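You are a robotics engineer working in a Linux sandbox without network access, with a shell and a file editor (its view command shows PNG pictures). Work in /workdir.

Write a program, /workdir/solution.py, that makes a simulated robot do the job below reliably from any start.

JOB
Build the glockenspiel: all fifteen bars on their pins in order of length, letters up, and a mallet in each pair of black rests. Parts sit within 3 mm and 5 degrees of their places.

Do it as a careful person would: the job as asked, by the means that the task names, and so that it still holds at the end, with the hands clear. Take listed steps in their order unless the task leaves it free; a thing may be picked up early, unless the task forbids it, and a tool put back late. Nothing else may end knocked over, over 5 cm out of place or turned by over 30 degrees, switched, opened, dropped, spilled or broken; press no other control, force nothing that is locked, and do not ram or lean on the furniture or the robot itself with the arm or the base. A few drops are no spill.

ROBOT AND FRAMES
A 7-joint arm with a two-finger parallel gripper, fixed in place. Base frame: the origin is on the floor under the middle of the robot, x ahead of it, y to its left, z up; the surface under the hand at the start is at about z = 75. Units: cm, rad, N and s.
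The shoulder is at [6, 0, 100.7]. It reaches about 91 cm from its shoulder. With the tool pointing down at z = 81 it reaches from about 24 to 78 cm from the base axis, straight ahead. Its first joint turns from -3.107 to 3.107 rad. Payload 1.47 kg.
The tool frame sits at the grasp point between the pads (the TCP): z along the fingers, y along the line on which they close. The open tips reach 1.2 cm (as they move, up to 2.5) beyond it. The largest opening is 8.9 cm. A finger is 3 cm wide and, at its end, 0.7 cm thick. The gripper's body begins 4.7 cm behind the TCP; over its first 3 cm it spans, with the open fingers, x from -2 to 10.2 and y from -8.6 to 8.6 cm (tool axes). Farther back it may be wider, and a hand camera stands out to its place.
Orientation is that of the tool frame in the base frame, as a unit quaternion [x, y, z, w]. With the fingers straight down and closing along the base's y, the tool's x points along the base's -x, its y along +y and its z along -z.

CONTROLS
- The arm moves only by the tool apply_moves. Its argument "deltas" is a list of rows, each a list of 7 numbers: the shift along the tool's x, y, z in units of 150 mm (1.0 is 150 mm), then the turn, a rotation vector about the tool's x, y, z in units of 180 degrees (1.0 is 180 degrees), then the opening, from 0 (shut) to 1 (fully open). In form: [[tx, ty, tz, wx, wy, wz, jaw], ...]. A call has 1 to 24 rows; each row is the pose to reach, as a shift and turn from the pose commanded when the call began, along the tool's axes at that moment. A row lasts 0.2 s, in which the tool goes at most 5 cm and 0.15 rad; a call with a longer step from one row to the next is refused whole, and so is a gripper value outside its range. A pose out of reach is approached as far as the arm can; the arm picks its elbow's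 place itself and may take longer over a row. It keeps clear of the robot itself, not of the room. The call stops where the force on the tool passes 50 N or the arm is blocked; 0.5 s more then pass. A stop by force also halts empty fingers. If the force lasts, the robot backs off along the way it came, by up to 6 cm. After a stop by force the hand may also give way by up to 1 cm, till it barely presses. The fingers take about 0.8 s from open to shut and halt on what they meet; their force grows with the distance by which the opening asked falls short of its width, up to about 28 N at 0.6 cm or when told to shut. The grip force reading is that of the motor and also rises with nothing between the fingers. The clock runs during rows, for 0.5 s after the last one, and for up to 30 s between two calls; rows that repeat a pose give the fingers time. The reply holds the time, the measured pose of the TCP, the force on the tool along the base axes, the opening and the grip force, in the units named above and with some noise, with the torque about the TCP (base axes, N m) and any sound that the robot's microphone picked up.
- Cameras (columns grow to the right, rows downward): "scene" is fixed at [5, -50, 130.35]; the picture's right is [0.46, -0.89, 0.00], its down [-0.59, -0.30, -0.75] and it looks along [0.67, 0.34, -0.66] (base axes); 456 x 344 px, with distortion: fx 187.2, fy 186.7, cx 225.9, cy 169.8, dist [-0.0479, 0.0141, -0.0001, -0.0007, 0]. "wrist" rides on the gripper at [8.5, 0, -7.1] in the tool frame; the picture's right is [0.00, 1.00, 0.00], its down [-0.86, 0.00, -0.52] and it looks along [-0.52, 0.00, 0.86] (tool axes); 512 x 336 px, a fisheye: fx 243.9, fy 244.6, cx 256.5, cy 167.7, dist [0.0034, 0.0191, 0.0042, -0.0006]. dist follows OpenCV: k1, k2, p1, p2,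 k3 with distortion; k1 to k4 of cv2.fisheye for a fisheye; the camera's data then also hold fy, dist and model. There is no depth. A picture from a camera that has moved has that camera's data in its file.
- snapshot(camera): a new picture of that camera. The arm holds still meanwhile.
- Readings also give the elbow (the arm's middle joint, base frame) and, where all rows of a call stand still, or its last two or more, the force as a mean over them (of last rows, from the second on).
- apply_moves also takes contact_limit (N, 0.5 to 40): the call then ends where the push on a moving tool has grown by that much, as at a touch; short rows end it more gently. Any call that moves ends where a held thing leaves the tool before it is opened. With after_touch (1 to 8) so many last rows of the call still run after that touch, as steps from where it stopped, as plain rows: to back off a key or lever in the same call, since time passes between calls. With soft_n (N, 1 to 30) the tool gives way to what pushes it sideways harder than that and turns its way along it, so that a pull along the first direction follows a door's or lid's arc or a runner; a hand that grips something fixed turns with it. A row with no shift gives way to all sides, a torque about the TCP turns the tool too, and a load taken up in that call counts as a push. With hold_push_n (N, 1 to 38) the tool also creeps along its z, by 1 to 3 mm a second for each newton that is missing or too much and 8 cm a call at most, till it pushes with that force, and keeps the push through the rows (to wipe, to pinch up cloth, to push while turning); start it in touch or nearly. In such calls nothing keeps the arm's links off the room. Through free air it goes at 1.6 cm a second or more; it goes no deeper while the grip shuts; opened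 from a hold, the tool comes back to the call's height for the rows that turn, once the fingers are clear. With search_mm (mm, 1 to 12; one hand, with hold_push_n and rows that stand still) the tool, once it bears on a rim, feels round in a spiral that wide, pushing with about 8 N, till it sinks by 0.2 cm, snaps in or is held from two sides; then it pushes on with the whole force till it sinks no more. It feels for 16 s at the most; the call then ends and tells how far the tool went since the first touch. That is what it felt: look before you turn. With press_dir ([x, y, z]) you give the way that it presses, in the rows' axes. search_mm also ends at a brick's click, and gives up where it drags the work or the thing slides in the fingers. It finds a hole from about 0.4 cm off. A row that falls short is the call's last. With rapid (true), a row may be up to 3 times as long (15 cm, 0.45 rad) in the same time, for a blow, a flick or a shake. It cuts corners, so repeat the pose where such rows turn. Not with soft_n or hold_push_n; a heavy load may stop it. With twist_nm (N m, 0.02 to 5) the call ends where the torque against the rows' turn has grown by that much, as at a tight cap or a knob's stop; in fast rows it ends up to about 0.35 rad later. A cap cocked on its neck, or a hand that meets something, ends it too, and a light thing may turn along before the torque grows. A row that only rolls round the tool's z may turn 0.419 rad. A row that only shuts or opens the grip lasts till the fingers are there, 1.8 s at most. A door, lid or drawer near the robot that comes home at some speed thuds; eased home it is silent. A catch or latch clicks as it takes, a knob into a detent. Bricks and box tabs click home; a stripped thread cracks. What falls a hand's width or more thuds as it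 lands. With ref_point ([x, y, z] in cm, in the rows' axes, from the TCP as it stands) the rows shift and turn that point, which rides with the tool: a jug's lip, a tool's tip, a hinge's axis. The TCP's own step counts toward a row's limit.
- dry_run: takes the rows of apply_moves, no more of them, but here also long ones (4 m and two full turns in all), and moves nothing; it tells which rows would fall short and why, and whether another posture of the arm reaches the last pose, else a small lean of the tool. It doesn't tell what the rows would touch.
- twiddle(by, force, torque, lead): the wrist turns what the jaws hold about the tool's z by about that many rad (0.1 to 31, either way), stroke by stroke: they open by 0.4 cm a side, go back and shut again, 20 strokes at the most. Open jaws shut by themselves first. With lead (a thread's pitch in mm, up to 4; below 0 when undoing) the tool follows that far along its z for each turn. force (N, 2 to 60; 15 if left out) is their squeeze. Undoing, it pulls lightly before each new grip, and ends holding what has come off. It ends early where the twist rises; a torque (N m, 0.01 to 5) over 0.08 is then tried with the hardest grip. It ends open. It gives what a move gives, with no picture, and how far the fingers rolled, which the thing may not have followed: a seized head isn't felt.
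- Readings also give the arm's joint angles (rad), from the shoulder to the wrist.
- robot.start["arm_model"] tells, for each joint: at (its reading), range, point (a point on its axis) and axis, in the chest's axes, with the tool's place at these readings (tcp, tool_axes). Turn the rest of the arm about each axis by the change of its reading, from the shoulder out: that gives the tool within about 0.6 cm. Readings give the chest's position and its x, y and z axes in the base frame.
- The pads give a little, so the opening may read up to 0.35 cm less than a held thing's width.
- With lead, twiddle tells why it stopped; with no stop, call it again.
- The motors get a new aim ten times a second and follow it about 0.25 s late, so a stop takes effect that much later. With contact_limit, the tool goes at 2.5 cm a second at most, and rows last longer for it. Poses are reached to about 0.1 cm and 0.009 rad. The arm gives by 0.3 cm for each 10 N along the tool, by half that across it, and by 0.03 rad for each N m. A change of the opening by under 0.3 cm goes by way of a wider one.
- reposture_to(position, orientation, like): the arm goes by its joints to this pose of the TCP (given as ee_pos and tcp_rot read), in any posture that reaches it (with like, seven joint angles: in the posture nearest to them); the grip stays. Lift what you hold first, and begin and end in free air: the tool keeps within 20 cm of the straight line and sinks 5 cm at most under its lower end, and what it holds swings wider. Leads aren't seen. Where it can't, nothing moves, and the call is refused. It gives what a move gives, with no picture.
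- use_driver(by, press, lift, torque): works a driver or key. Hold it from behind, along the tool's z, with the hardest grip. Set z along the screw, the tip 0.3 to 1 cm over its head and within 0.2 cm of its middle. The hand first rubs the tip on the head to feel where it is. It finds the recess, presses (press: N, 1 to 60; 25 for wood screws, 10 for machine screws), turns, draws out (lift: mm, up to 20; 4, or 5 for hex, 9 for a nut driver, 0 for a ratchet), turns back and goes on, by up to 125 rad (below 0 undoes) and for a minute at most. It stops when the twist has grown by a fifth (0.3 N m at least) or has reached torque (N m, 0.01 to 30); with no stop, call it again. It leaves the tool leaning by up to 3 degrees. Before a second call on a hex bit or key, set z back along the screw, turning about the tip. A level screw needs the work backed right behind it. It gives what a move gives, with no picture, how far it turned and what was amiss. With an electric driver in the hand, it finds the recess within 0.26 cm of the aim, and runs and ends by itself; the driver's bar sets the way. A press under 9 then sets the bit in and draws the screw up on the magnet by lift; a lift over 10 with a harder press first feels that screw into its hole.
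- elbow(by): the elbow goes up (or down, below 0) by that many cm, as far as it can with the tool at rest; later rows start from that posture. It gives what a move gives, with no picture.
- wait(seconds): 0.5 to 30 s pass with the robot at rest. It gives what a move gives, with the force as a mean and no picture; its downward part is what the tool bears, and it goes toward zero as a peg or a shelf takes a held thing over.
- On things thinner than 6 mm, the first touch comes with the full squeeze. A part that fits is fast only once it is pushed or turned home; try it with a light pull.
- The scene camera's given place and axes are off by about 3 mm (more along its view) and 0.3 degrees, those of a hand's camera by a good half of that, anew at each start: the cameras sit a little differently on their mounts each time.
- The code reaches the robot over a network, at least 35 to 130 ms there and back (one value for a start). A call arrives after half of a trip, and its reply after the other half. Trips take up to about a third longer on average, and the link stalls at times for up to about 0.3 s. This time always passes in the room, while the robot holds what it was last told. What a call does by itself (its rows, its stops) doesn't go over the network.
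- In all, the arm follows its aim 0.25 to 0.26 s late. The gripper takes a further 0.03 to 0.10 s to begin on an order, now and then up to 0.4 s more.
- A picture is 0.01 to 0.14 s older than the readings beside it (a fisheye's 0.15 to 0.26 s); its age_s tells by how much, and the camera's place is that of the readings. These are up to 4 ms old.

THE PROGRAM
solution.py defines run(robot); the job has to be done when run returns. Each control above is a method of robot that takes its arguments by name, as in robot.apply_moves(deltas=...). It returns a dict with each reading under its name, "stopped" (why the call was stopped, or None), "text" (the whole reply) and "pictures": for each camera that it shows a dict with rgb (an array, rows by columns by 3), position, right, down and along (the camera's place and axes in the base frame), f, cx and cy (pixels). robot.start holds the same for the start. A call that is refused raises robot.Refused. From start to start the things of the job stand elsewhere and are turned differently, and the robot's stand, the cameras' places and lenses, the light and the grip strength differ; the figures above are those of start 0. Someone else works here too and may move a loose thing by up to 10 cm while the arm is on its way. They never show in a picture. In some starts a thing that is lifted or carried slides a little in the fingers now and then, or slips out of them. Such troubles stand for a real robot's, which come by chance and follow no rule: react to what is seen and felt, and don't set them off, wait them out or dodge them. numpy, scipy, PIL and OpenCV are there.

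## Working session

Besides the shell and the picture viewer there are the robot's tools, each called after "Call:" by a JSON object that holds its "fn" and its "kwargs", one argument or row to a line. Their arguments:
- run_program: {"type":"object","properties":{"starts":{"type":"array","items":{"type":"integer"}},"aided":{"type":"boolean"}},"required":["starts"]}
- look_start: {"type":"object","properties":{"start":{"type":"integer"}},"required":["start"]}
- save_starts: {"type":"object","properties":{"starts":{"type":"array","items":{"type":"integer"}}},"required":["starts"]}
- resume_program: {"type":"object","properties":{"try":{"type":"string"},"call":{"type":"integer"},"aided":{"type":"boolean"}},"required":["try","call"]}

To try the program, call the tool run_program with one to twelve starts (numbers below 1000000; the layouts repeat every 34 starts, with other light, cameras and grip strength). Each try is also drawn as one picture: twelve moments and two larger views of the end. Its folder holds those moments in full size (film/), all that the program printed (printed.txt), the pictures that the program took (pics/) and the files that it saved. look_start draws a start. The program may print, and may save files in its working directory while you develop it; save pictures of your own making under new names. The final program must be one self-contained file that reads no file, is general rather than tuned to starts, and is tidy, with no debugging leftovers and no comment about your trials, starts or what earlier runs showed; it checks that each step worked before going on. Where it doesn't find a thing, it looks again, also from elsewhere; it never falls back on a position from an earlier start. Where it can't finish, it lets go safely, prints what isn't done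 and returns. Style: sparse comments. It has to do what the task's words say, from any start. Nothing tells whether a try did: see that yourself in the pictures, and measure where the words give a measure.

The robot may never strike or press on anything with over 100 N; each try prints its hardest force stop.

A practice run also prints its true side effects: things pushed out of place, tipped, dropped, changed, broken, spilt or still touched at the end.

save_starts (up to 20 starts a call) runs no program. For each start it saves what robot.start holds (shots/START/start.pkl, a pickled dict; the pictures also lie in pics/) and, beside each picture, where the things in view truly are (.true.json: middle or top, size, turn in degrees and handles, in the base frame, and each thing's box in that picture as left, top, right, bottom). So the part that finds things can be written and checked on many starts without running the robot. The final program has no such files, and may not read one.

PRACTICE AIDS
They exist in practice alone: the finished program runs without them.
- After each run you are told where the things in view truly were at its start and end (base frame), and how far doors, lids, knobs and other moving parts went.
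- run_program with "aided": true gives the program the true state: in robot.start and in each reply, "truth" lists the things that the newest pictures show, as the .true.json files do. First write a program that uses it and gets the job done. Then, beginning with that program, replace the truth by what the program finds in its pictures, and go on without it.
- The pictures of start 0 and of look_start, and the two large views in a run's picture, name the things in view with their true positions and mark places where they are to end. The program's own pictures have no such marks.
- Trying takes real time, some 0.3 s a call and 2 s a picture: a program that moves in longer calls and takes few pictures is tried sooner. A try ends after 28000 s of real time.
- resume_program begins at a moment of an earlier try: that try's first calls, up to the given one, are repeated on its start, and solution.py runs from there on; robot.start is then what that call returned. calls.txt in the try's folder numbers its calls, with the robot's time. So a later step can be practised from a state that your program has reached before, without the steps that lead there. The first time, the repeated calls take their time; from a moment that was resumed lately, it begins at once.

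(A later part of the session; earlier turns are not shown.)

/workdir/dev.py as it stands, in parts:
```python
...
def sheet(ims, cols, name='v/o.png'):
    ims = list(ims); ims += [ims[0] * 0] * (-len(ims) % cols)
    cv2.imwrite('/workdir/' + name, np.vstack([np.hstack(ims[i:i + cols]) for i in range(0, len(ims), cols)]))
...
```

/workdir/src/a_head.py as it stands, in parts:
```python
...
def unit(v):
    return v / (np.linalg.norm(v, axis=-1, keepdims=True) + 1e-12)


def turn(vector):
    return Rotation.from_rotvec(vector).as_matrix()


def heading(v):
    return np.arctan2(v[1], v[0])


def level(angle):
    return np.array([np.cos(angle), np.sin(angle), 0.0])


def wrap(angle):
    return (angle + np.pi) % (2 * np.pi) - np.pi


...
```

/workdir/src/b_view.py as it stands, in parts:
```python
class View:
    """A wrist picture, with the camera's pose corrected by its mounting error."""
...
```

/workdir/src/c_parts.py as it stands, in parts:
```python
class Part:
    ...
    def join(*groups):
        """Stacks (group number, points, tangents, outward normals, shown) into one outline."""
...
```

View /workdir/start0/pics/000_scene.png

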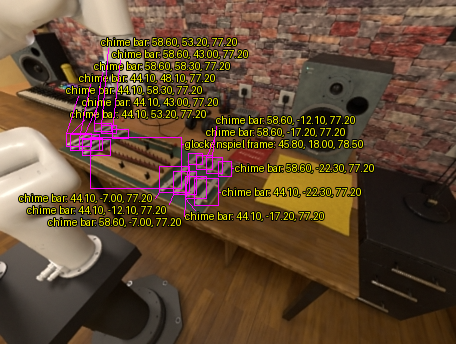

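View /workdir/start0/pics/000_wrist.png

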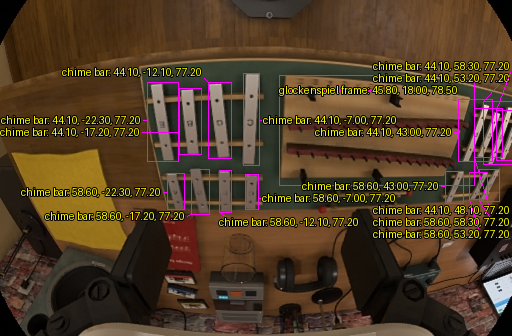

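```bash
cd /workdir && cat > t5.py <<'EOF'
from dev import *
A=pickle.load(open('runs/005_start0/log.pkl','rb'))
for i,r in enumerate(A):
    m=r.get('move',r); print(i,r.get('tag'),m['ee_pos'],m['tcp_rot'], list(r['pictures']))
ims=[np.ascontiguousarray(A[i]['pictures']['wrist']['rgb'][:,:,::-1]) for i in (1,2,3,4,5,6)]
sheet(ims,2)
print({k:v for k,v in A[1]['pictures']['wrist'].items() if k!='rgb'})
EOF
python t5.py
```

```text
0 over [44.98, 17.84, 105.03] [0.0, 1.0, 0.0, 0.0] ['wrist']
1 ([45.8, 18, 92], 0) [45.78, 17.96, 91.97] [0.0, 1.0, 0.0, 0.0] ['wrist']
2 ([45.8, 6, 86], 0) [45.91, 5.99, 86.03] [0.0, 1.0, 0.0, 0.0] ['wrist']
3 ([45.8, 18, 86], 0) [45.83, 17.97, 86.01] [0.0, 1.0, 0.0, 0.0] ['wrist']
4 ([45.8, 30, 86], 0) [45.79, 29.97, 86.02] [0.0, 1.0, -0.001, 0.0] ['wrist']
5 ([45.8, 18, 84], 1.5707963267948966) [45.81, 17.99, 84.0] [0.708, -0.706, 0.001, 0.002] ['wrist']
6 ([45.8, 8, 85], 1.5707963267948966) [45.79, 7.99, 84.96] [-0.706, 0.708, -0.001, 0.0] ['wrist']
7 ([38, 10, 85], 1.5707963267948966) [37.99, 9.99, 85.02] [-0.706, 0.708, 0.005, 0.0] ['wrist']
8 ([38, 10, 85], 0) [37.94, 9.96, 85.04] [0.002, 1.0, 0.004, 0.002] ['wrist']
9 ([44.1, -7, 82], 0) [44.12, -6.96, 81.97] [0.0, 1.0, 0.0, -0.002] ['wrist']
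10 ([44.1, -7, 79.5], 0) [44.12, -7.02, 79.59] [0.0, 1.0, 0.003, -0.001] ['wrist']
11 ([58.6, -7, 80], 0) [58.64, -7.0, 80.05] [0.001, 1.0, 0.0, 0.002] ['wrist']
12 ([60, 18, 88], 0) [59.97, 18.03, 88.05] [-0.002, 1.0, 0.003, 0.003] ['wrist']
13 ([60, 24, 83], 1.5707963267948966) [60.09, 24.06, 83.07] [-0.706, 0.708, 0.0, -0.001] ['wrist']
{'position': array([37.32, 17.93, 99.05]), 'right': array([-0.,  1.,  0.]), 'down': array([ 0.856, -0.   ,  0.518]), 'along': array([ 0.518,  0.001, -0.856]), 'f': 243.9, 'cx': 256.5, 'cy': 167.7, 'fy': 244.6, 'dist': array([ 0.003,  0.019,  0.004, -0.001]), 'model': 'fisheye', 'age_s': 0.195}
```

View /workdir/v/o.png

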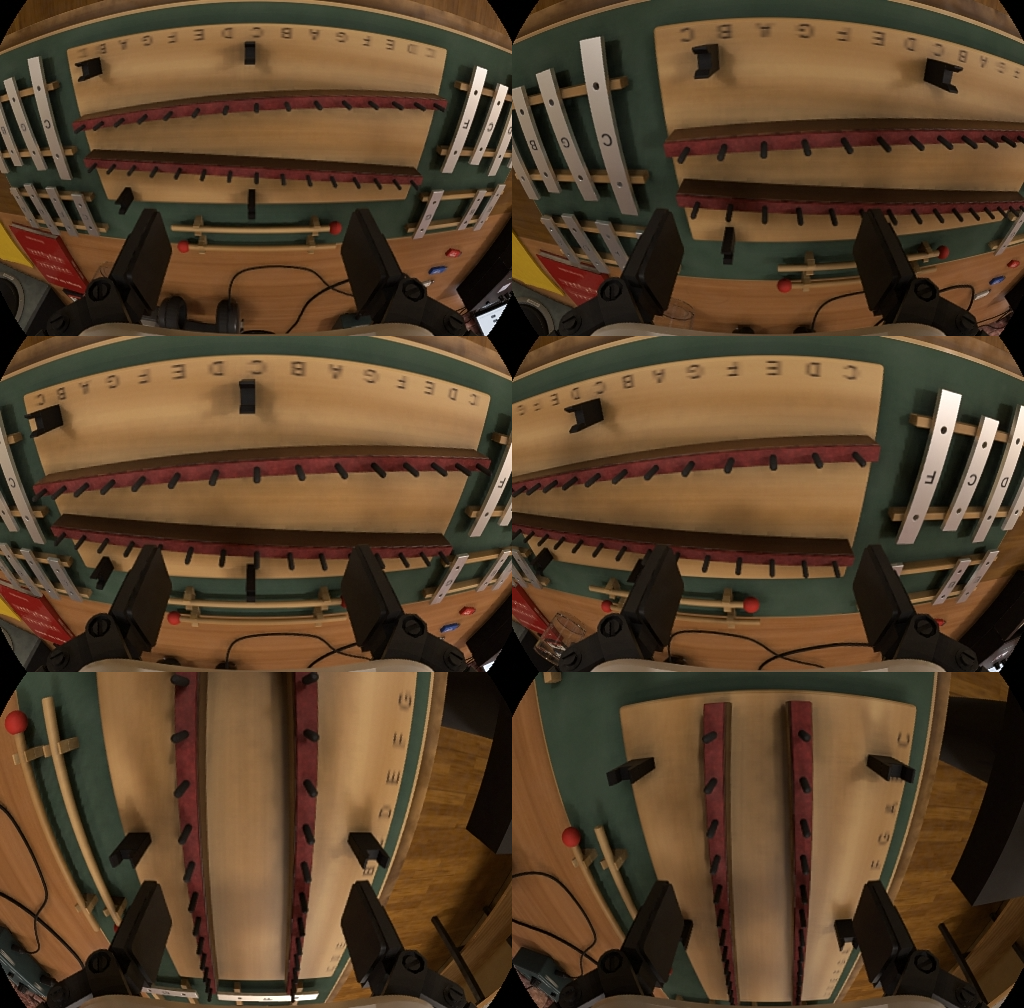

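```bash
cd /workdir && cat > src/e_hand.py <<'EOF'


def tool(yaw, lean=(0.0, 0.0)):
    """Tool axes with the camera's side toward yaw and the fingers leaning from straight down by lean."""
    return turn([lean[1], -lean[0], 0]) @ turn(yaw * Z) @ np.diag([1.0, -1, -1])


def azimuth(p):
    return heading(p - SHOULDER)


def coordinates(p, R):
    lean = unit(R[:2, 2]) * np.arccos(np.clip(-R[2, 2], -1, 1))
    yaw = heading(turn([-lean[1], lean[0], 0]) @ R[:, 0])
    return np.r_[p, azimuth(p) + wrap(yaw - azimuth(p)), lean]


def spare_reach(p, R):
    arm = p - WRIST_BACK * R[:, 2] - SHOULDER
    along = arm @ R[:, 2]
    return ARM_SPAN - np.hypot(along, np.linalg.norm(arm - along * R[:, 2]) - WRIST_SIDE)


class Hand:
    """Moves the tool in the base frame and keeps track of the commanded pose."""

    def __init__(self, robot):
        self.robot, self.reply = robot, robot.start
        self.aim = coordinates(self.p, self.R)
        self.jaw = 1.0
        self.mount = np.zeros(6)

    @property
    def p(self):
        return np.array(self.reply["ee_pos"], float)

    @property
    def R(self):
        return Rotation.from_quat(self.reply["tcp_rot"]).as_matrix()

    @property
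    def opening(self):
        return self.reply["opening"]

    def raise_elbow(self, p):
        R = tool(azimuth(p))
        self.reply = self.robot.reposture_to(
            position=p.tolist(), orientation=Rotation.from_matrix(R).as_quat().tolist(),
            like=[azimuth(p), 0, 0, 1.9, 0, 1.4, 0])
        self.aim = coordinates(self.p, self.R) if self.reply["stopped"] else coordinates(p, R)

    def follow(self, poses, opening=None, step=4.0, settle=0, **options):
        """Passes through the poses (position, axes); False if it was stopped on the way."""
        if opening is not None:
            self.jaw = float(np.clip((opening + 0.15) / 9.4, 0, 1)) if opening else 0.0
        path = [self.aim]
        for p, R in poses:
            goal = coordinates(p, R)
            change = goal - path[-1]
            count = np.ceil(max(1, np.linalg.norm(change[:3]) / step, np.linalg.norm(change[3:]) / 0.135))
            path += list(np.linspace(path[-1], goal, int(count) + 1)[1:])
        path = path[1:] + [path[-1]] * settle
        for first in range(0, len(path), 22):
            if not self.send(np.array(path[first:first + 22]), options):
                return False
        return True

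    def go(self, p, R, **options):
        return self.follow([(p, R)], **options)

    def send(self, path, options):
        axes = tool(self.aim[3], self.aim[4:])
        turns = Rotation.from_matrix([axes.T @ tool(q[3], q[4:]) for q in path]).as_rotvec()
        rows = np.c_[(path[:, :3] - self.aim[:3]) @ axes / 15, turns / np.pi, np.full(len(path), self.jaw)]
        self.reply = self.robot.apply_moves(deltas=rows.tolist(), **options)
        if not self.reply["stopped"]:
            self.aim = path[-1]
            return True
        knots = np.vstack([self.aim, path])
        line = np.vstack([np.linspace(a, b, 100) for a, b in zip(knots, knots[1:])])
        gap = (line - coordinates(self.p, self.R)) * [1, 1, 1, 10, 10, 10]
        self.aim = line[np.linalg.norm(gap, axis=1).argmin()]
        return False

    def look(self):
        picture = self.robot.snapshot(camera="wrist")["pictures"]["wrist"]
        return View(picture, self.p, self.R, self.opening, self.mount)
EOF
cat > src/z_dev.py <<'EOF'


import pickle as _pickle, traceback as _tb


class _Recorder:
    def __init__(self, robot):
        self._r, self.start, self.Refused, self.log = robot, robot.start, robot.Refused, []
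        self._keep("start", {}, robot.start)

    def _keep(self, name, kw, reply):
        reply = dict(reply)
        reply["pictures"] = {c: {**p, "rgb": cv2.imencode(".png", np.asarray(p["rgb"]))[1]}
                             for c, p in reply.get("pictures", {}).items()}
        self.log.append((name, kw, reply))

    def __getattr__(self, name):
        def call(**kw):
            reply = getattr(self._r, name)(**kw)
            self._keep(name, kw, reply)
            return reply
        return call


_run = run


def run(robot):
    rec = _Recorder(robot)
    globals()["_REC"] = rec
    try:
        _run(rec)
    finally:
        _pickle.dump(rec.log, open("log.pkl", "wb"))
EOF
cat > mk.py <<'EOF'
import glob,sys
s=''.join(open(f).read() for f in sorted(glob.glob('/workdir/src/[a-y]_*.py')))
args=sys.argv[1:]
for a in args:
    if a.endswith('.py'): s+='\n\n'+open(a).read()
if 'final' not in args: s+=open('/workdir/src/z_dev.py').read()
compile(s,'solution','exec')
open('/workdir/solution.py','w').write(s); print(len(s.splitlines()),'lines')
EOF
cat > x1.py <<'EOF'
def run(robot):
    h = Hand(robot)
    h.raise_elbow(np.array([46, -4, 104.]))
    for az in (-0.1, 0.5, 1.1):
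        h.go(np.r_[SHOULDER[:2], 104] + 48 * level(az), tool(az, 0.45 * level(az)), settle=2)
        h.look()
        print(h.reply['joint angles'], h.reply['stopped'])
EOF
python mk.py x1.py
python - <<'EOF'
import json,glob,numpy as np
for s in range(34):
    T={}
    for f in glob.glob(f'/workdir/shots/{s}/pics/*.true.json'):
        for t in json.load(open(f))['things']: T[(t['name'],tuple(t['size']))]=t
    fr=[t for t in T.values() if 'frame' in t['name']]
    d=sorted([round(np.hypot(t['centre'][0]-6,t['centre'][1]),1) for t in T.values() if 'bar' in t['name']])[::-1]
    print(s,len(T),fr[0]['centre'] if fr else None,fr[0]['yaw'] if fr else None,[float(x) for x in d[:8]], set(t['tilt'] for t in T.values()))
EOF
df -h /workdir | tail -1
```

```text
455 lines
0 16 [45.8, 18.0, 78.5] -90.0 [78.5, 74.8, 69.6, 67.9, 65.4, 61.4, 57.5, 57.1] {0}
1 16 [41.8, 29.8, 78.5] -45.0 [74.0, 71.1, 69.3, 68.4, 66.8, 66.0, 63.0, 62.7] {0}
2 16 [35.8, 33.0, 78.5] -90.0 [84.8, 80.4, 78.5, 73.8, 72.0, 69.1, 64.4, 43.3] {0}
3 16 [35.8, 33.0, 78.5] -90.0 [84.8, 80.4, 78.5, 73.8, 72.0, 69.1, 64.4, 43.3] {0}
4 16 [35.8, 18.0, 78.5] -90.0 [72.2, 68.2, 64.7, 60.5, 60.2, 55.7, 51.4, 48.1] {0}
5 16 [35.8, 23.0, 78.5] -90.0 [76.3, 72.1, 69.3, 64.6, 64.2, 60.1, 55.6, 46.0] {0}
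6 16 [35.8, 28.0, 78.5] -90.0 [80.5, 76.2, 73.9, 69.2, 68.0, 64.5, 60.0, 44.3] {0}
7 16 [35.8, 28.0, 78.5] -90.0 [80.5, 76.2, 73.9, 69.2, 68.0, 64.5, 60.0, 44.3] {0}
8 16 [45.8, 18.0, 78.5] -90.0 [78.5, 74.8, 69.6, 67.9, 65.4, 61.4, 57.5, 57.1] {0}
9 16 [34.5, 15.8, 78.5] 93.0 [72.2, 68.2, 64.7, 60.5, 60.2, 55.7, 51.4, 48.1] {0}
10 16 [35.8, 28.0, 78.5] -90.0 [80.5, 76.2, 73.9, 69.2, 68.0, 64.5, 60.0, 44.3] {0}
11 16 [35.8, 28.0, 78.5] -90.0 [80.5, 76.2, 73.9, 69.2, 68.0, 64.5, 60.0, 44.3] {0}
12 16 [40.8, 18.0, 78.5] -90.0 [75.3, 71.4, 67.0, 64.1, 62.7, 58.4, 54.3, 52.6] {0}
13 16 [35.8, 23.0, 78.5] -90.0 [76.3, 72.1, 69.3, 64.6, 64.2, 60.1, 55.6, 46.0] {0}
14 16 [35.8, 23.0, 78.5] -90.0 [76.3, 72.1, 69.3, 64.6, 64.2, 60.1, 55.6, 46.0] {0}
15 16 [35.8, 28.0, 78.5] -90.0 [80.5, 76.2, 73.9, 69.2, 68.0, 64.5, 60.0, 44.3] {0}
16 16 [40.8, 28.0, 78.5] -90.0 [83.3, 79.1, 75.9, 71.3, 71.2, 66.9, 62.5, 49.2] {0}
17 16 [35.8, 33.0, 78.5] -90.0 [84.8, 80.4, 78.5, 73.8, 72.0, 69.1, 64.4, 43.3] {0}
18 16 [35.7, 27.9, 78.5] -90.0 [80.4, 76.1, 73.8, 69.1, 67.9, 64.4, 59.9, 44.3] {0}
19 16 [40.8, 28.0, 78.5] -90.0 [83.3, 79.1, 75.9, 71.3, 71.2, 66.9, 62.5, 49.2] {0}
20 16 [35.8, 23.0, 78.5] -90.0 [76.3, 72.1, 69.3, 64.6, 64.2, 60.1, 55.6, 46.0] {0}
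21 16 [35.8, 28.0, 78.5] -90.0 [80.5, 76.2, 73.9, 69.2, 68.0, 64.5, 60.0, 44.3] {0}
22 16 [40.8, 28.0, 78.5] -90.0 [83.3, 79.1, 75.9, 71.3, 71.2, 66.9, 62.5, 49.2] {0}
23 16 [35.8, 23.0, 78.5] -90.0 [76.3, 72.1, 69.3, 64.6, 64.2, 60.1, 55.6, 46.0] {0}
24 16 [35.8, 28.0, 78.5] -90.0 [80.5, 76.2, 73.9, 69.2, 68.0, 64.5, 60.0, 44.3] {0}
25 16 [35.8, 28.0, 78.5] -90.0 [80.5, 76.2, 73.9, 69.2, 68.0, 64.5, 60.0, 44.3] {0}
26 16 [35.8, 28.0, 78.5] -90.0 [80.5, 76.2, 73.9, 69.2, 68.0, 64.5, 60.0, 44.3] {0}
27 16 [35.8, 28.0, 78.5] -90.0 [80.5, 76.2, 73.9, 69.2, 68.0, 64.5, 60.0, 44.3] {0}
28 16 [35.8, 28.0, 78.5] -90.0 [80.5, 76.2, 73.9, 69.2, 68.0, 64.5, 60.0, 44.3] {0}
29 16 [35.8, 28.0, 78.5] -90.0 [80.5, 76.2, 73.9, 69.2, 68.0, 64.5, 60.0, 44.3] {0}
30 16 [35.8, 28.0, 78.5] -90.0 [80.5, 76.2, 73.9, 69.2, 68.0, 64.5, 60.0, 44.3] {0}
31 16 [35.8, 28.0, 78.5] -90.0 [80.5, 76.2, 73.9, 69.2, 68.0, 64.5, 60.0, 44.3] {0}
32 16 [35.8, 28.0, 78.5] -90.0 [80.5, 76.2, 73.9, 69.2, 68.0, 64.5, 60.0, 44.3] {0}
33 16 [35.8, 28.0, 78.5] -90.0 [80.5, 76.2, 73.9, 69.2, 68.0, 64.5, 60.0, 44.3] {0}
/dev/vda        252G  1.7G   80G   3% /
```

Call:
{"fn": "run_program", "kwargs": {
  "starts": [0,1,2,4,5,6,9,10,14,16,17,19],
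  "aided": true
}}

```text
start 0: the program ran to its end; ended at 10 s after 7 calls; force stops 0; side effects: none; picture: runs/008_start0/film.png
truly, at the start (base frame, cm): glockenspiel frame middle [45.8, 18.0, 78.5], turned -90.0 degrees; chime bar middle [44.1, -7.0, 77.2], turned -93.0 degrees; chime bar middle [44.1, 53.2, 77.2], turned -88.0 degrees; chime bar middle [44.1, -22.3, 77.2], turned -90.0 degrees; chime bar middle [44.1, 43.0, 77.2], turned -92.0 degrees; chime bar middle [44.1, -12.1, 77.2], turned -87.0 degrees; chime bar middle [44.1, 58.3, 77.2], turned -89.0 degrees; chime bar middle [44.1, -17.2, 77.2], turned -91.0 degrees; chime bar middle [44.1, 48.1, 77.2], turned -93.0 degrees; chime bar middle [58.6, -17.2, 77.2], turned -88.0 degrees; chime bar middle [58.6, 58.3, 77.2], turned -90.0 degrees; chime bar middle [58.6, -12.1, 77.2], turned -92.0 degrees; chime bar middle [58.6, 43.0, 77.2], turned -87.0 degrees; chime bar middle [58.6, -22.3, 77.2], turned -89.0 degrees; chime bar middle [58.6, 53.2, 77.2], turned -91.0 degrees; chime bar middle [58.6, -7.0, 77.2], turned -93.0 degrees
truly, at the end (base frame, cm): glockenspiel frame middle [45.8, 18.0, 78.5], turned -90.0 degrees; chime bar middle [44.1, -7.0, 77.2], turned -93.0 degrees; chime bar middle [44.1, 53.2, 77.2], turned -88.0 degrees; chime bar middle [44.1, -22.3, 77.2], turned -90.0 degrees; chime bar middle [44.1, 43.0, 77.2], turned -92.0 degrees; chime bar middle [44.1, -12.1, 77.2], turned -87.0 degrees; chime bar middle [44.1, 58.3, 77.2], turned -89.0 degrees; chime bar middle [44.1, -17.2, 77.2], turned -91.0 degrees; chime bar middle [44.1, 48.1, 77.2], turned -93.0 degrees; chime bar middle [58.6, -17.2, 77.2], turned -88.0 degrees; chime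 bar middle [58.6, 58.3, 77.2], turned -90.0 degrees; chime bar middle [58.6, -12.1, 77.2], turned -92.0 degrees; chime bar middle [58.6, 43.0, 77.2], turned -87.0 degrees; chime bar middle [58.6, -22.3, 77.2], turned -89.0 degrees; chime bar middle [58.6, 53.2, 77.2], turned -91.0 degrees; chime bar middle [58.6, -7.0, 77.2], turned -93.0 degrees
[-0.106, -0.312, 0.005, 2.314, 0.007, 0.689, -0.009] None
[0.23, -0.319, 0.251, 2.309, 0.134, 0.696, -0.098] None
[0.567, -0.347, 0.49, 2.3, 0.264, 0.716, -0.188] None

start 1: the program ran to its end; ended at 11 s after 7 calls; force stops 0; side effects: none; picture: runs/008_start1/film.png
truly, at the start (base frame, cm): glockenspiel frame middle [41.8, 29.8, 78.5], turned -45.0 degrees; chime bar middle [58.2, 10.9, 77.2], turned -48.0 degrees; chime bar middle [15.7, 53.5, 77.2], turned -43.0 degrees; chime bar middle [69.0, 0.0, 77.2], turned -45.0 degrees; chime bar middle [22.9, 46.3, 77.2], turned -47.0 degrees; chime bar middle [61.8, 7.2, 77.2], turned -42.0 degrees; chime bar middle [12.1, 57.1, 77.2], turned -44.0 degrees; chime bar middle [65.4, 3.6, 77.2], turned -46.0 degrees; chime bar middle [19.3, 49.9, 77.2], turned -48.0 degrees; chime bar middle [75.7, 13.9, 77.2], turned -43.0 degrees; chime bar middle [22.4, 67.3, 77.2], turned -45.0 degrees; chime bar middle [72.1, 17.5, 77.2], turned -47.0 degrees; chime bar middle [33.2, 56.5, 77.2], turned -42.0 degrees; chime bar middle [79.3, 10.3, 77.2], turned -44.0 degrees; chime bar middle [26.0, 63.7, 77.2], turned -46.0 degrees; chime bar middle [68.5, 21.1, 77.2], turned -48.0 degrees
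truly, at the end (base frame, cm): glockenspiel frame middle [41.8, 29.8, 78.5], turned -45.0 degrees; chime bar middle [58.2, 10.9, 77.2], turned -48.0 degrees; chime bar middle [15.7, 53.5, 77.2], turned -43.0 degrees; chime bar middle [69.0, 0.0, 77.2], turned -45.0 degrees; chime bar middle [22.9, 46.3, 77.2], turned -47.0 degrees; chime bar middle [61.8, 7.2, 77.2], turned -42.0 degrees; chime bar middle [12.1, 57.1, 77.2], turned -44.0 degrees; chime bar middle [65.4, 3.6, 77.2], turned -46.0 degrees; chime bar middle [19.3, 49.9, 77.2], turned -48.0 degrees; chime bar middle [75.7, 13.9, 77.2], turned -43.0 degrees; chime bar middle [22.4, 67.3, 77.2], turned -45.0 degrees; chime bar middle [72.1, 17.5, 77.2], turned -47.0 degrees; chime bar middle [33.2, 56.5, 77.2], turned -42.0 degrees; chime bar middle [79.3, 10.3, 77.2], turned -44.0 degrees; chime bar middle [26.0, 63.7, 77.2], turned -46.0 degrees; chime bar middle [68.5, 21.1, 77.2], turned -48.0 degrees
[-0.086, -0.309, -0.014, 2.316, -0.009, 0.682, 0.005] None
[0.251, -0.326, 0.223, 2.327, 0.129, 0.686, -0.103] None
[0.59, -0.349, 0.469, 2.304, 0.258, 0.71, -0.19] None

start 2: the program ran to its end; ended at 11 s after 7 calls; force stops 0; side effects: none; picture: runs/008_start2/film.png
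truly, at the start (base frame, cm): glockenspiel frame middle [35.8, 33.0, 78.5], turned -90.0 degrees; chime bar middle [34.1, 8.0, 77.2], turned -93.0 degrees; chime bar middle [34.1, 68.2, 77.2], turned -88.0 degrees; chime bar middle [34.1, -7.3, 77.2], turned -90.0 degrees; chime bar middle [34.1, 58.0, 77.2], turned -92.0 degrees; chime bar middle [34.1, 2.9, 77.2], turned -87.0 degrees; chime bar middle [34.1, 73.3, 77.2], turned -89.0 degrees; chime bar middle [34.1, -2.2, 77.2], turned -91.0 degrees; chime bar middle [34.1, 63.1, 77.2], turned -93.0 degrees; chime bar middle [48.6, -2.2, 77.2], turned -88.0 degrees; chime bar middle [48.6, 73.3, 77.2], turned -90.0 degrees; chime bar middle [48.6, 2.9, 77.2], turned -92.0 degrees; chime bar middle [48.6, 58.0, 77.2], turned -87.0 degrees; chime bar middle [48.6, -7.3, 77.2], turned -89.0 degrees; chime bar middle [48.6, 68.2, 77.2], turned -91.0 degrees; chime bar middle [48.6, 8.0, 77.2], turned -93.0 degrees
truly, at the end (base frame, cm): glockenspiel frame middle [35.8, 33.0, 78.5], turned -90.0 degrees; chime bar middle [34.1, 8.0, 77.2], turned -93.0 degrees; chime bar middle [34.1, 68.2, 77.2], turned -88.0 degrees; chime bar middle [34.1, -7.3, 77.2], turned -90.0 degrees; chime bar middle [34.1, 58.0, 77.2], turned -92.0 degrees; chime bar middle [34.1, 2.9, 77.2], turned -87.0 degrees; chime bar middle [34.1, 73.3, 77.2], turned -89.0 degrees; chime bar middle [34.1, -2.2, 77.2], turned -91.0 degrees; chime bar middle [34.1, 63.1, 77.2], turned -93.0 degrees; chime bar middle [48.6, -2.2, 77.2], turned -88.0 degrees; chime bar middle [48.6, 73.3, 77.2], turned -90.0 degrees; chime bar middle [48.6, 2.9, 77.2], turned -92.0 degrees; chime bar middle [48.6, 58.0, 77.2], turned -87.0 degrees; chime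 bar middle [48.6, -7.3, 77.2], turned -89.0 degrees; chime bar middle [48.6, 68.2, 77.2], turned -91.0 degrees; chime bar middle [48.6, 8.0, 77.2], turned -93.0 degrees
[-0.086, -0.311, -0.012, 2.313, -0.005, 0.691, 0.005] None
[0.246, -0.321, 0.236, 2.313, 0.119, 0.693, -0.084] None
[0.585, -0.347, 0.475, 2.3, 0.255, 0.716, -0.18] None

start 4: the program ran to its end; ended at 11 s after 7 calls; force stops 0; side effects: none; picture: runs/008_start4/film.png
truly, at the start (base frame, cm): glockenspiel frame middle [35.8, 18.0, 78.5], turned -90.0 degrees; chime bar middle [34.1, -7.0, 77.2], turned -93.0 degrees; chime bar middle [34.1, 53.2, 77.2], turned -88.0 degrees; chime bar middle [34.1, -22.3, 77.2], turned -90.0 degrees; chime bar middle [34.1, 43.0, 77.2], turned -92.0 degrees; chime bar middle [34.1, -12.1, 77.2], turned -87.0 degrees; chime bar middle [34.1, 58.3, 77.2], turned -89.0 degrees; chime bar middle [34.1, -17.2, 77.2], turned -91.0 degrees; chime bar middle [34.1, 48.1, 77.2], turned -93.0 degrees; chime bar middle [48.6, -17.2, 77.2], turned -88.0 degrees; chime bar middle [48.6, 58.3, 77.2], turned -90.0 degrees; chime bar middle [48.6, -12.1, 77.2], turned -92.0 degrees; chime bar middle [48.6, 43.0, 77.2], turned -87.0 degrees; chime bar middle [48.6, -22.3, 77.2], turned -89.0 degrees; chime bar middle [48.6, 53.2, 77.2], turned -91.0 degrees; chime bar middle [48.6, -7.0, 77.2], turned -93.0 degrees
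truly, at the end (base frame, cm): glockenspiel frame middle [35.8, 18.0, 78.5], turned -90.0 degrees; chime bar middle [34.1, -7.0, 77.2], turned -93.0 degrees; chime bar middle [34.1, 53.2, 77.2], turned -88.0 degrees; chime bar middle [34.1, -22.3, 77.2], turned -90.0 degrees; chime bar middle [34.1, 43.0, 77.2], turned -92.0 degrees; chime bar middle [34.1, -12.1, 77.2], turned -87.0 degrees; chime bar middle [34.1, 58.3, 77.2], turned -89.0 degrees; chime bar middle [34.1, -17.2, 77.2], turned -91.0 degrees; chime bar middle [34.1, 48.1, 77.2], turned -93.0 degrees; chime bar middle [48.6, -17.2, 77.2], turned -88.0 degrees; chime bar middle [48.6, 58.3, 77.2], turned -90.0 degrees; chime bar middle [48.6, -12.1, 77.2], turned -92.0 degrees; chime bar middle [48.6, 43.0, 77.2], turned -87.0 degrees; chime bar middle [48.6, -22.3, 77.2], turned -89.0 degrees; chime bar middle [48.6, 53.2, 77.2], turned -91.0 degrees; chime bar middle [48.6, -7.0, 77.2], turned -93.0 degrees
[-0.07, -0.312, -0.028, 2.314, -0.016, 0.689, 0.009] None
[0.265, -0.323, 0.216, 2.314, 0.12, 0.696, -0.087] None
[0.6, -0.339, 0.456, 2.3, 0.253, 0.709, -0.188] None

start 5: the program ran to its end; ended at 11 s after 7 calls; force stops 0; side effects: none; picture: runs/008_start5/film.png
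truly, at the start (base frame, cm): glockenspiel frame middle [35.8, 23.0, 78.5], turned -90.0 degrees; chime bar middle [34.1, -2.0, 77.2], turned -93.0 degrees; chime bar middle [34.1, 58.2, 77.2], turned -88.0 degrees; chime bar middle [34.1, -17.3, 77.2], turned -90.0 degrees; chime bar middle [34.1, 48.0, 77.2], turned -92.0 degrees; chime bar middle [34.1, -7.1, 77.2], turned -87.0 degrees; chime bar middle [34.1, 63.3, 77.2], turned -89.0 degrees; chime bar middle [34.1, -12.2, 77.2], turned -91.0 degrees; chime bar middle [34.1, 53.1, 77.2], turned -93.0 degrees; chime bar middle [48.6, -12.2, 77.2], turned -88.0 degrees; chime bar middle [48.6, 63.3, 77.2], turned -90.0 degrees; chime bar middle [48.6, -7.1, 77.2], turned -92.0 degrees; chime bar middle [48.6, 48.0, 77.2], turned -87.0 degrees; chime bar middle [48.6, -17.3, 77.2], turned -89.0 degrees; chime bar middle [48.6, 58.2, 77.2], turned -91.0 degrees; chime bar middle [48.6, -2.0, 77.2], turned -93.0 degrees
truly, at the end (base frame, cm): glockenspiel frame middle [35.8, 23.0, 78.5], turned -90.0 degrees; chime bar middle [34.1, -2.0, 77.2], turned -93.0 degrees; chime bar middle [34.1, 58.2, 77.2], turned -88.0 degrees; chime bar middle [34.1, -17.3, 77.2], turned -90.0 degrees; chime bar middle [34.1, 48.0, 77.2], turned -92.0 degrees; chime bar middle [34.1, -7.1, 77.2], turned -87.0 degrees; chime bar middle [34.1, 63.3, 77.2], turned -89.0 degrees; chime bar middle [34.1, 53.1, 77.2], turned -93.0 degrees; chime bar middle [48.6, -12.2, 77.2], turned -88.0 degrees; chime bar middle [48.6, 63.3, 77.2], turned -90.0 degrees; chime bar middle [48.6, -7.1, 77.2], turned -92.0 degrees; chime bar middle [48.6, 48.0, 77.2], turned -87.0 degrees; chime bar middle [48.6, -17.3, 77.2], turned -89.0 degrees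; chime bar middle [48.6, 58.2, 77.2], turned -91.0 degrees; chime bar middle [48.6, -2.0, 77.2], turned -93.0 degrees; mallet middle [49.3, 23.0, 77.4], turned 90.0 degrees
[-0.106, -0.305, 0.005, 2.309, 0.003, 0.691, -0.005] None
[0.23, -0.318, 0.244, 2.309, 0.136, 0.696, -0.108] None
[0.572, -0.354, 0.48, 2.307, 0.274, 0.716, -0.204] None

start 6: the program ran to its end; ended at 11 s after 7 calls; force stops 0; side effects: none; picture: runs/008_start6/film.png
truly, at the start (base frame, cm): glockenspiel frame middle [35.8, 28.0, 78.5], turned -90.0 degrees; chime bar middle [34.1, 3.0, 77.2], turned -93.0 degrees; chime bar middle [34.1, 63.2, 77.2], turned -88.0 degrees; chime bar middle [34.1, -12.3, 77.2], turned -90.0 degrees; chime bar middle [34.1, 53.0, 77.2], turned -92.0 degrees; chime bar middle [34.1, -2.1, 77.2], turned -87.0 degrees; chime bar middle [34.1, 68.3, 77.2], turned -89.0 degrees; chime bar middle [34.1, -7.2, 77.2], turned -91.0 degrees; chime bar middle [34.1, 58.1, 77.2], turned -93.0 degrees; chime bar middle [48.6, -7.2, 77.2], turned -88.0 degrees; chime bar middle [48.6, 68.3, 77.2], turned -90.0 degrees; chime bar middle [48.6, -2.1, 77.2], turned -92.0 degrees; chime bar middle [48.6, 53.0, 77.2], turned -87.0 degrees; chime bar middle [48.6, -12.3, 77.2], turned -89.0 degrees; chime bar middle [48.6, 63.2, 77.2], turned -91.0 degrees; chime bar middle [48.6, 3.0, 77.2], turned -93.0 degrees
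truly, at the end (base frame, cm): glockenspiel frame middle [35.8, 28.0, 78.5], turned -90.0 degrees; chime bar middle [34.1, 3.0, 77.2], turned -93.0 degrees; chime bar middle [34.1, 63.2, 77.2], turned -88.0 degrees; chime bar middle [34.1, -12.3, 77.2], turned -90.0 degrees; chime bar middle [34.1, 53.0, 77.2], turned -92.0 degrees; chime bar middle [34.1, -2.1, 77.2], turned -87.0 degrees; chime bar middle [34.1, 68.3, 77.2], turned -89.0 degrees; chime bar middle [34.1, -7.2, 77.2], turned -91.0 degrees; chime bar middle [34.1, 58.1, 77.2], turned -93.0 degrees; chime bar middle [48.6, -7.2, 77.2], turned -88.0 degrees; chime bar middle [48.6, 68.3, 77.2], turned -90.0 degrees; chime bar middle [48.6, -2.1, 77.2], turned -92.0 degrees; chime bar middle [48.6, 53.0, 77.2], turned -87.0 degrees; chime bar middle [48.6, -12.3, 77.2], turned -89.0 degrees; chime bar middle [48.6, 63.2, 77.2], turned -91.0 degrees; chime bar middle [48.6, 3.0, 77.2], turned -93.0 degrees
[-0.086, -0.312, -0.014, 2.318, -0.005, 0.684, 0.003] None
[0.248, -0.314, 0.236, 2.314, 0.122, 0.691, -0.082] None
[0.592, -0.354, 0.463, 2.313, 0.267, 0.709, -0.202] None

start 9: the program ran to its end; ended at 11 s after 7 calls; force stops 0; side effects: none; picture: runs/008_start9/film.png
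truly, at the start (base frame, cm): glockenspiel frame middle [34.5, 15.8, 78.5], turned 93.0 degrees; chime bar middle [34.1, -7.0, 77.2], turned -93.0 degrees; chime bar middle [34.1, 53.2, 77.2], turned -88.0 degrees; chime bar middle [34.1, -22.3, 77.2], turned -90.0 degrees; chime bar middle [34.1, 43.0, 77.2], turned -92.0 degrees; chime bar middle [34.1, -12.1, 77.2], turned -87.0 degrees; chime bar middle [34.1, 58.3, 77.2], turned -89.0 degrees; chime bar middle [34.1, -17.2, 77.2], turned -91.0 degrees; chime bar middle [34.1, 48.1, 77.2], turned -93.0 degrees; chime bar middle [48.6, -17.2, 77.2], turned -88.0 degrees; chime bar middle [48.6, 58.3, 77.2], turned -90.0 degrees; chime bar middle [48.6, -12.1, 77.2], turned -92.0 degrees; chime bar middle [48.6, 43.0, 77.2], turned -87.0 degrees; chime bar middle [48.6, -22.3, 77.2], turned -89.0 degrees; chime bar middle [48.6, 53.2, 77.2], turned -91.0 degrees; chime bar middle [48.6, -7.0, 77.2], turned -93.0 degrees
truly, at the end (base frame, cm): glockenspiel frame middle [34.5, 15.8, 78.5], turned 93.0 degrees; chime bar middle [34.1, -7.0, 77.2], turned -93.0 degrees; chime bar middle [34.1, 53.2, 77.2], turned -88.0 degrees; chime bar middle [34.1, -22.3, 77.2], turned -90.0 degrees; chime bar middle [34.1, 43.0, 77.2], turned -92.0 degrees; chime bar middle [34.1, -12.1, 77.2], turned -87.0 degrees; chime bar middle [34.1, 58.3, 77.2], turned -89.0 degrees; chime bar middle [34.1, -17.2, 77.2], turned -91.0 degrees; chime bar middle [34.1, 48.1, 77.2], turned -93.0 degrees; chime bar middle [48.6, -17.2, 77.2], turned -88.0 degrees; chime bar middle [48.6, 58.3, 77.2], turned -90.0 degrees; chime bar middle [48.6, -12.1, 77.2], turned -92.0 degrees; chime bar middle [48.6, 43.0, 77.2], turned -87.0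 degrees; chime bar middle [48.6, -22.3, 77.2], turned -89.0 degrees; chime bar middle [48.6, 53.2, 77.2], turned -91.0 degrees; chime bar middle [48.6, -7.0, 77.2], turned -93.0 degrees
[-0.091, -0.309, -0.009, 2.313, -0.005, 0.686, 0.007] None
[0.246, -0.316, 0.234, 2.309, 0.129, 0.695, -0.094] None
[0.586, -0.349, 0.471, 2.307, 0.265, 0.709, -0.197] None

start 10: the program ran to its end; ended at 10 s after 7 calls; force stops 0; side effects: none; picture: runs/008_start10/film.png
truly, at the start (base frame, cm): glockenspiel frame middle [35.8, 28.0, 78.5], turned -90.0 degrees; chime bar middle [34.1, 3.0, 77.2], turned -93.0 degrees; chime bar middle [34.1, 63.2, 77.2], turned -88.0 degrees; chime bar middle [34.1, -12.3, 77.2], turned -90.0 degrees; chime bar middle [34.1, 53.0, 77.2], turned -92.0 degrees; chime bar middle [34.1, -2.1, 77.2], turned -87.0 degrees; chime bar middle [34.1, 68.3, 77.2], turned -89.0 degrees; chime bar middle [34.1, -7.2, 77.2], turned -91.0 degrees; chime bar middle [34.1, 58.1, 77.2], turned -93.0 degrees; chime bar middle [48.6, -7.2, 77.2], turned -88.0 degrees; chime bar middle [48.6, 68.3, 77.2], turned -90.0 degrees; chime bar middle [48.6, -2.1, 77.2], turned -92.0 degrees; chime bar middle [48.6, 53.0, 77.2], turned -87.0 degrees; chime bar middle [48.6, -12.3, 77.2], turned -89.0 degrees; chime bar middle [48.6, 63.2, 77.2], turned -91.0 degrees; chime bar middle [48.6, 3.0, 77.2], turned -93.0 degrees
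truly, at the end (base frame, cm): glockenspiel frame middle [35.8, 28.0, 78.5], turned -90.0 degrees; chime bar middle [34.1, 3.0, 77.2], turned -93.0 degrees; chime bar middle [34.1, 63.2, 77.2], turned -88.0 degrees; chime bar middle [34.1, -12.3, 77.2], turned -90.0 degrees; chime bar middle [34.1, 53.0, 77.2], turned -92.0 degrees; chime bar middle [34.1, -2.1, 77.2], turned -87.0 degrees; chime bar middle [34.1, 68.3, 77.2], turned -89.0 degrees; chime bar middle [34.1, -7.2, 77.2], turned -91.0 degrees; chime bar middle [34.1, 58.1, 77.2], turned -93.0 degrees; chime bar middle [48.6, -7.2, 77.2], turned -88.0 degrees; chime bar middle [48.6, 68.3, 77.2], turned -90.0 degrees; chime bar middle [48.6, -2.1, 77.2], turned -92.0 degrees; chime bar middle [48.6, 53.0, 77.2], turned -87.0 degrees; chime bar middle [48.6, -12.3, 77.2], turned -89.0 degrees; chime bar middle [48.6, 63.2, 77.2], turned -91.0 degrees; chime bar middle [48.6, 3.0, 77.2], turned -93.0 degrees
[-0.068, -0.304, -0.035, 2.307, -0.009, 0.689, 0.002] None
[0.262, -0.321, 0.222, 2.304, 0.11, 0.703, -0.079] None
[0.599, -0.346, 0.461, 2.302, 0.248, 0.712, -0.178] None

start 14: the program ran to its end; ended at 11 s after 7 calls; force stops 0; side effects: none; picture: runs/008_start14/film.png
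truly, at the start (base frame, cm): glockenspiel frame middle [35.8, 23.0, 78.5], turned -90.0 degrees; chime bar middle [34.1, -2.0, 77.2], turned -93.0 degrees; chime bar middle [34.1, 58.2, 77.2], turned -88.0 degrees; chime bar middle [34.1, -17.3, 77.2], turned -90.0 degrees; chime bar middle [34.1, 48.0, 77.2], turned -92.0 degrees; chime bar middle [34.1, -7.1, 77.2], turned -87.0 degrees; chime bar middle [34.1, 63.3, 77.2], turned -89.0 degrees; chime bar middle [34.1, -12.2, 77.2], turned -91.0 degrees; chime bar middle [34.1, 53.1, 77.2], turned -93.0 degrees; chime bar middle [48.6, -12.2, 77.2], turned -88.0 degrees; chime bar middle [48.6, 63.3, 77.2], turned -90.0 degrees; chime bar middle [48.6, -7.1, 77.2], turned -92.0 degrees; chime bar middle [48.6, 48.0, 77.2], turned -87.0 degrees; chime bar middle [48.6, -17.3, 77.2], turned -89.0 degrees; chime bar middle [48.6, 58.2, 77.2], turned -91.0 degrees; chime bar middle [48.6, -2.0, 77.2], turned -93.0 degrees
truly, at the end (base frame, cm): glockenspiel frame middle [35.8, 23.0, 78.5], turned -90.0 degrees; chime bar middle [34.1, -2.0, 77.2], turned -93.0 degrees; chime bar middle [34.1, 58.2, 77.2], turned -88.0 degrees; chime bar middle [34.1, -17.3, 77.2], turned -90.0 degrees; chime bar middle [34.1, 48.0, 77.2], turned -92.0 degrees; chime bar middle [34.1, -7.1, 77.2], turned -87.0 degrees; chime bar middle [34.1, 63.3, 77.2], turned -89.0 degrees; chime bar middle [34.1, -12.2, 77.2], turned -91.0 degrees; chime bar middle [34.1, 53.1, 77.2], turned -93.0 degrees; chime bar middle [48.6, -12.2, 77.2], turned -88.0 degrees; chime bar middle [48.6, 63.3, 77.2], turned -90.0 degrees; chime bar middle [48.6, -7.1, 77.2], turned -92.0 degrees; chime bar middle [48.6, 48.0, 77.2], turned -87.0 degrees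; chime bar middle [48.6, -17.3, 77.2], turned -89.0 degrees; chime bar middle [48.6, 58.2, 77.2], turned -91.0 degrees; chime bar middle [48.6, -2.0, 77.2], turned -93.0 degrees
[-0.094, -0.305, -0.005, 2.309, -0.007, 0.691, 0.005] None
[0.243, -0.318, 0.239, 2.314, 0.127, 0.688, -0.094] None
[0.586, -0.36, 0.476, 2.316, 0.269, 0.707, -0.188] None

start 16: the program ran to its end; ended at 11 s after 7 calls; force stops 0; side effects: none; picture: runs/008_start16/film.png
truly, at the start (base frame, cm): glockenspiel frame middle [40.8, 28.0, 78.5], turned -90.0 degrees; chime bar middle [39.1, 3.0, 77.2], turned -93.0 degrees; chime bar middle [39.1, 63.2, 77.2], turned -88.0 degrees; chime bar middle [39.1, -12.3, 77.2], turned -90.0 degrees; chime bar middle [39.1, 53.0, 77.2], turned -92.0 degrees; chime bar middle [39.1, -2.1, 77.2], turned -87.0 degrees; chime bar middle [39.1, 68.3, 77.2], turned -89.0 degrees; chime bar middle [39.1, -7.2, 77.2], turned -91.0 degrees; chime bar middle [39.1, 58.1, 77.2], turned -93.0 degrees; chime bar middle [53.6, -7.2, 77.2], turned -88.0 degrees; chime bar middle [53.6, 68.3, 77.2], turned -90.0 degrees; chime bar middle [53.6, -2.1, 77.2], turned -92.0 degrees; chime bar middle [53.6, 53.0, 77.2], turned -87.0 degrees; chime bar middle [53.6, -12.3, 77.2], turned -89.0 degrees; chime bar middle [53.6, 63.2, 77.2], turned -91.0 degrees; chime bar middle [53.6, 3.0, 77.2], turned -93.0 degrees
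truly, at the end (base frame, cm): glockenspiel frame middle [40.8, 28.0, 78.5], turned -90.0 degrees; chime bar middle [39.1, 3.0, 77.2], turned -93.0 degrees; chime bar middle [39.1, 63.2, 77.2], turned -88.0 degrees; chime bar middle [39.1, -12.3, 77.2], turned -90.0 degrees; chime bar middle [39.1, 53.0, 77.2], turned -92.0 degrees; chime bar middle [39.1, -2.1, 77.2], turned -87.0 degrees; chime bar middle [39.1, 68.3, 77.2], turned -89.0 degrees; chime bar middle [39.1, -7.2, 77.2], turned -91.0 degrees; chime bar middle [39.1, 58.1, 77.2], turned -93.0 degrees; chime bar middle [53.6, -7.2, 77.2], turned -88.0 degrees; chime bar middle [53.6, 68.3, 77.2], turned -90.0 degrees; chime bar middle [53.6, -2.1, 77.2], turned -92.0 degrees; chime bar middle [53.6, 53.0, 77.2], turned -87.0 degrees; chime bar middle [53.6, -12.3, 77.2], turned -89.0 degrees; chime bar middle [53.6, 63.2, 77.2], turned -91.0 degrees; chime bar middle [53.6, 3.0, 77.2], turned -93.0 degrees
[-0.082, -0.312, -0.016, 2.318, -0.005, 0.684, 0.009] None
[0.25, -0.314, 0.232, 2.306, 0.117, 0.695, -0.086] None
[0.588, -0.346, 0.466, 2.306, 0.257, 0.709, -0.188] None

start 17: the program ran to its end; ended at 11 s after 7 calls; force stops 0; side effects: none; picture: runs/008_start17/film.png
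truly, at the start (base frame, cm): glockenspiel frame middle [35.8, 33.0, 78.5], turned -90.0 degrees; chime bar middle [34.1, 8.0, 77.2], turned -93.0 degrees; chime bar middle [34.1, 68.2, 77.2], turned -88.0 degrees; chime bar middle [34.1, -7.3, 77.2], turned -90.0 degrees; chime bar middle [34.1, 58.0, 77.2], turned -92.0 degrees; chime bar middle [34.1, 2.9, 77.2], turned -87.0 degrees; chime bar middle [34.1, 73.3, 77.2], turned -89.0 degrees; chime bar middle [34.1, -2.2, 77.2], turned -91.0 degrees; chime bar middle [34.1, 63.1, 77.2], turned -93.0 degrees; chime bar middle [48.6, -2.2, 77.2], turned -88.0 degrees; chime bar middle [48.6, 73.3, 77.2], turned -90.0 degrees; chime bar middle [48.6, 2.9, 77.2], turned -92.0 degrees; chime bar middle [48.6, 58.0, 77.2], turned -87.0 degrees; chime bar middle [48.6, -7.3, 77.2], turned -89.0 degrees; chime bar middle [48.6, 68.2, 77.2], turned -91.0 degrees; chime bar middle [48.6, 8.0, 77.2], turned -93.0 degrees
truly, at the end (base frame, cm): glockenspiel frame middle [35.8, 33.0, 78.5], turned -90.0 degrees; chime bar middle [34.1, 8.0, 77.2], turned -93.0 degrees; chime bar middle [34.1, 68.2, 77.2], turned -88.0 degrees; chime bar middle [34.1, -7.3, 77.2], turned -90.0 degrees; chime bar middle [34.1, 58.0, 77.2], turned -92.0 degrees; chime bar middle [34.1, 2.9, 77.2], turned -87.0 degrees; chime bar middle [34.1, 73.3, 77.2], turned -89.0 degrees; chime bar middle [34.1, -2.2, 77.2], turned -91.0 degrees; chime bar middle [34.1, 63.1, 77.2], turned -93.0 degrees; chime bar middle [48.6, -2.2, 77.2], turned -88.0 degrees; chime bar middle [48.6, 73.3, 77.2], turned -90.0 degrees; chime bar middle [48.6, 2.9, 77.2], turned -92.0 degrees; chime bar middle [48.6, 58.0, 77.2], turned -87.0 degrees; chime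 bar middle [48.6, -7.3, 77.2], turned -89.0 degrees; chime bar middle [48.6, 68.2, 77.2], turned -91.0 degrees; chime bar middle [48.6, 8.0, 77.2], turned -93.0 degrees
[-0.086, -0.305, -0.009, 2.307, -0.012, 0.693, 0.016] None
[0.248, -0.321, 0.229, 2.307, 0.124, 0.702, -0.091] None
[0.592, -0.354, 0.464, 2.316, 0.269, 0.707, -0.199] None

start 19: the program ran to its end; ended at 11 s after 7 calls; force stops 0; side effects: none; picture: runs/008_start19/film.png
truly, at the start (base frame, cm): glockenspiel frame middle [40.8, 28.0, 78.5], turned -90.0 degrees; chime bar middle [39.1, 3.0, 77.2], turned -93.0 degrees; chime bar middle [39.1, 63.2, 77.2], turned -88.0 degrees; chime bar middle [39.1, -12.3, 77.2], turned -90.0 degrees; chime bar middle [39.1, 53.0, 77.2], turned -92.0 degrees; chime bar middle [39.1, -2.1, 77.2], turned -87.0 degrees; chime bar middle [39.1, 68.3, 77.2], turned -89.0 degrees; chime bar middle [39.1, -7.2, 77.2], turned -91.0 degrees; chime bar middle [39.1, 58.1, 77.2], turned -93.0 degrees; chime bar middle [53.6, -7.2, 77.2], turned -88.0 degrees; chime bar middle [53.6, 68.3, 77.2], turned -90.0 degrees; chime bar middle [53.6, -2.1, 77.2], turned -92.0 degrees; chime bar middle [53.6, 53.0, 77.2], turned -87.0 degrees; chime bar middle [53.6, -12.3, 77.2], turned -89.0 degrees; chime bar middle [53.6, 63.2, 77.2], turned -91.0 degrees; chime bar middle [53.6, 3.0, 77.2], turned -93.0 degrees
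truly, at the end (base frame, cm): glockenspiel frame middle [40.8, 28.0, 78.5], turned -90.0 degrees; chime bar middle [39.1, 3.0, 77.2], turned -93.0 degrees; chime bar middle [39.1, 63.2, 77.2], turned -88.0 degrees; chime bar middle [39.1, -12.3, 77.2], turned -90.0 degrees; chime bar middle [39.1, 53.0, 77.2], turned -92.0 degrees; chime bar middle [39.1, -2.1, 77.2], turned -87.0 degrees; chime bar middle [39.1, 68.3, 77.2], turned -89.0 degrees; chime bar middle [39.1, -7.2, 77.2], turned -91.0 degrees; chime bar middle [39.1, 58.1, 77.2], turned -93.0 degrees; chime bar middle [53.6, -7.2, 77.2], turned -88.0 degrees; chime bar middle [53.6, 68.3, 77.2], turned -90.0 degrees; chime bar middle [53.6, -2.1, 77.2], turned -92.0 degrees; chime bar middle [53.6, 53.0, 77.2], turned -87.0 degrees; chime bar middle [53.6, -12.3, 77.2], turned -89.0 degrees; chime bar middle [53.6, 63.2, 77.2], turned -91.0 degrees; chime bar middle [53.6, 3.0, 77.2], turned -93.0 degrees
[-0.072, -0.312, -0.026, 2.316, -0.012, 0.691, 0.014] None
[0.264, -0.316, 0.218, 2.307, 0.12, 0.695, -0.089] None
[0.602, -0.353, 0.456, 2.302, 0.257, 0.721, -0.19] None
```

```bash
cd /workdir && cat >> dev.py <<'EOF'
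def load(path):
    L=pickle.load(open(f'/workdir/runs/{path}/log.pkl','rb'))
    for n,kw,r in L:
        for c,p in r['pictures'].items(): p['rgb']=cv2.imdecode(p['rgb'],1)
    return L
def views_of(L, mount=np.zeros(6), only=None):
    out=[]; last=None
    for i,(n,kw,r) in enumerate(L):
        if 'ee_pos' in r: last=r
        if 'wrist' in r['pictures'] and (only is None or i in only):
            v=View(r['pictures']['wrist'], np.array(last['ee_pos']), Rotation.from_quat(last['tcp_rot']).as_matrix(), last['opening'], mount)
            v.rgb=r['pictures']['wrist']['rgb']; v.i=i; v.truth=r.get('truth'); out.append(v)
    return out
def bgr(rgb): return np.ascontiguousarray(rgb[:,:,::-1])
def classes(v):
    im=v.metal[...,None]*[255,255,255]+v.wood[...,None]*[60,150,200]+v.mat[...,None]*[0,120,0]+v.felt[...,None]*[160,0,160]+v.black[...,None]*[160,0,0]+v.red[...,None]*[0,0,255]
    return (np.clip(im,0,255)*(0.3+0.7*v.clear[...,None])).astype(np.uint8)
S12=[0, 1, 2, 4, 5, 6, 9, 10, 14, 16, 17, 19]
EOF
cat > t6.py <<'EOF'
from dev import *
ims=[]
for s in S12[:4]:
    V=views_of(load(f'008_start{s}'))
    ims+=[bgr(V[2].rgb),classes(V[2]),bgr(V[3].rgb)]
sheet(ims,3)
EOF
python t6.py
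```

```text
(no output)
```

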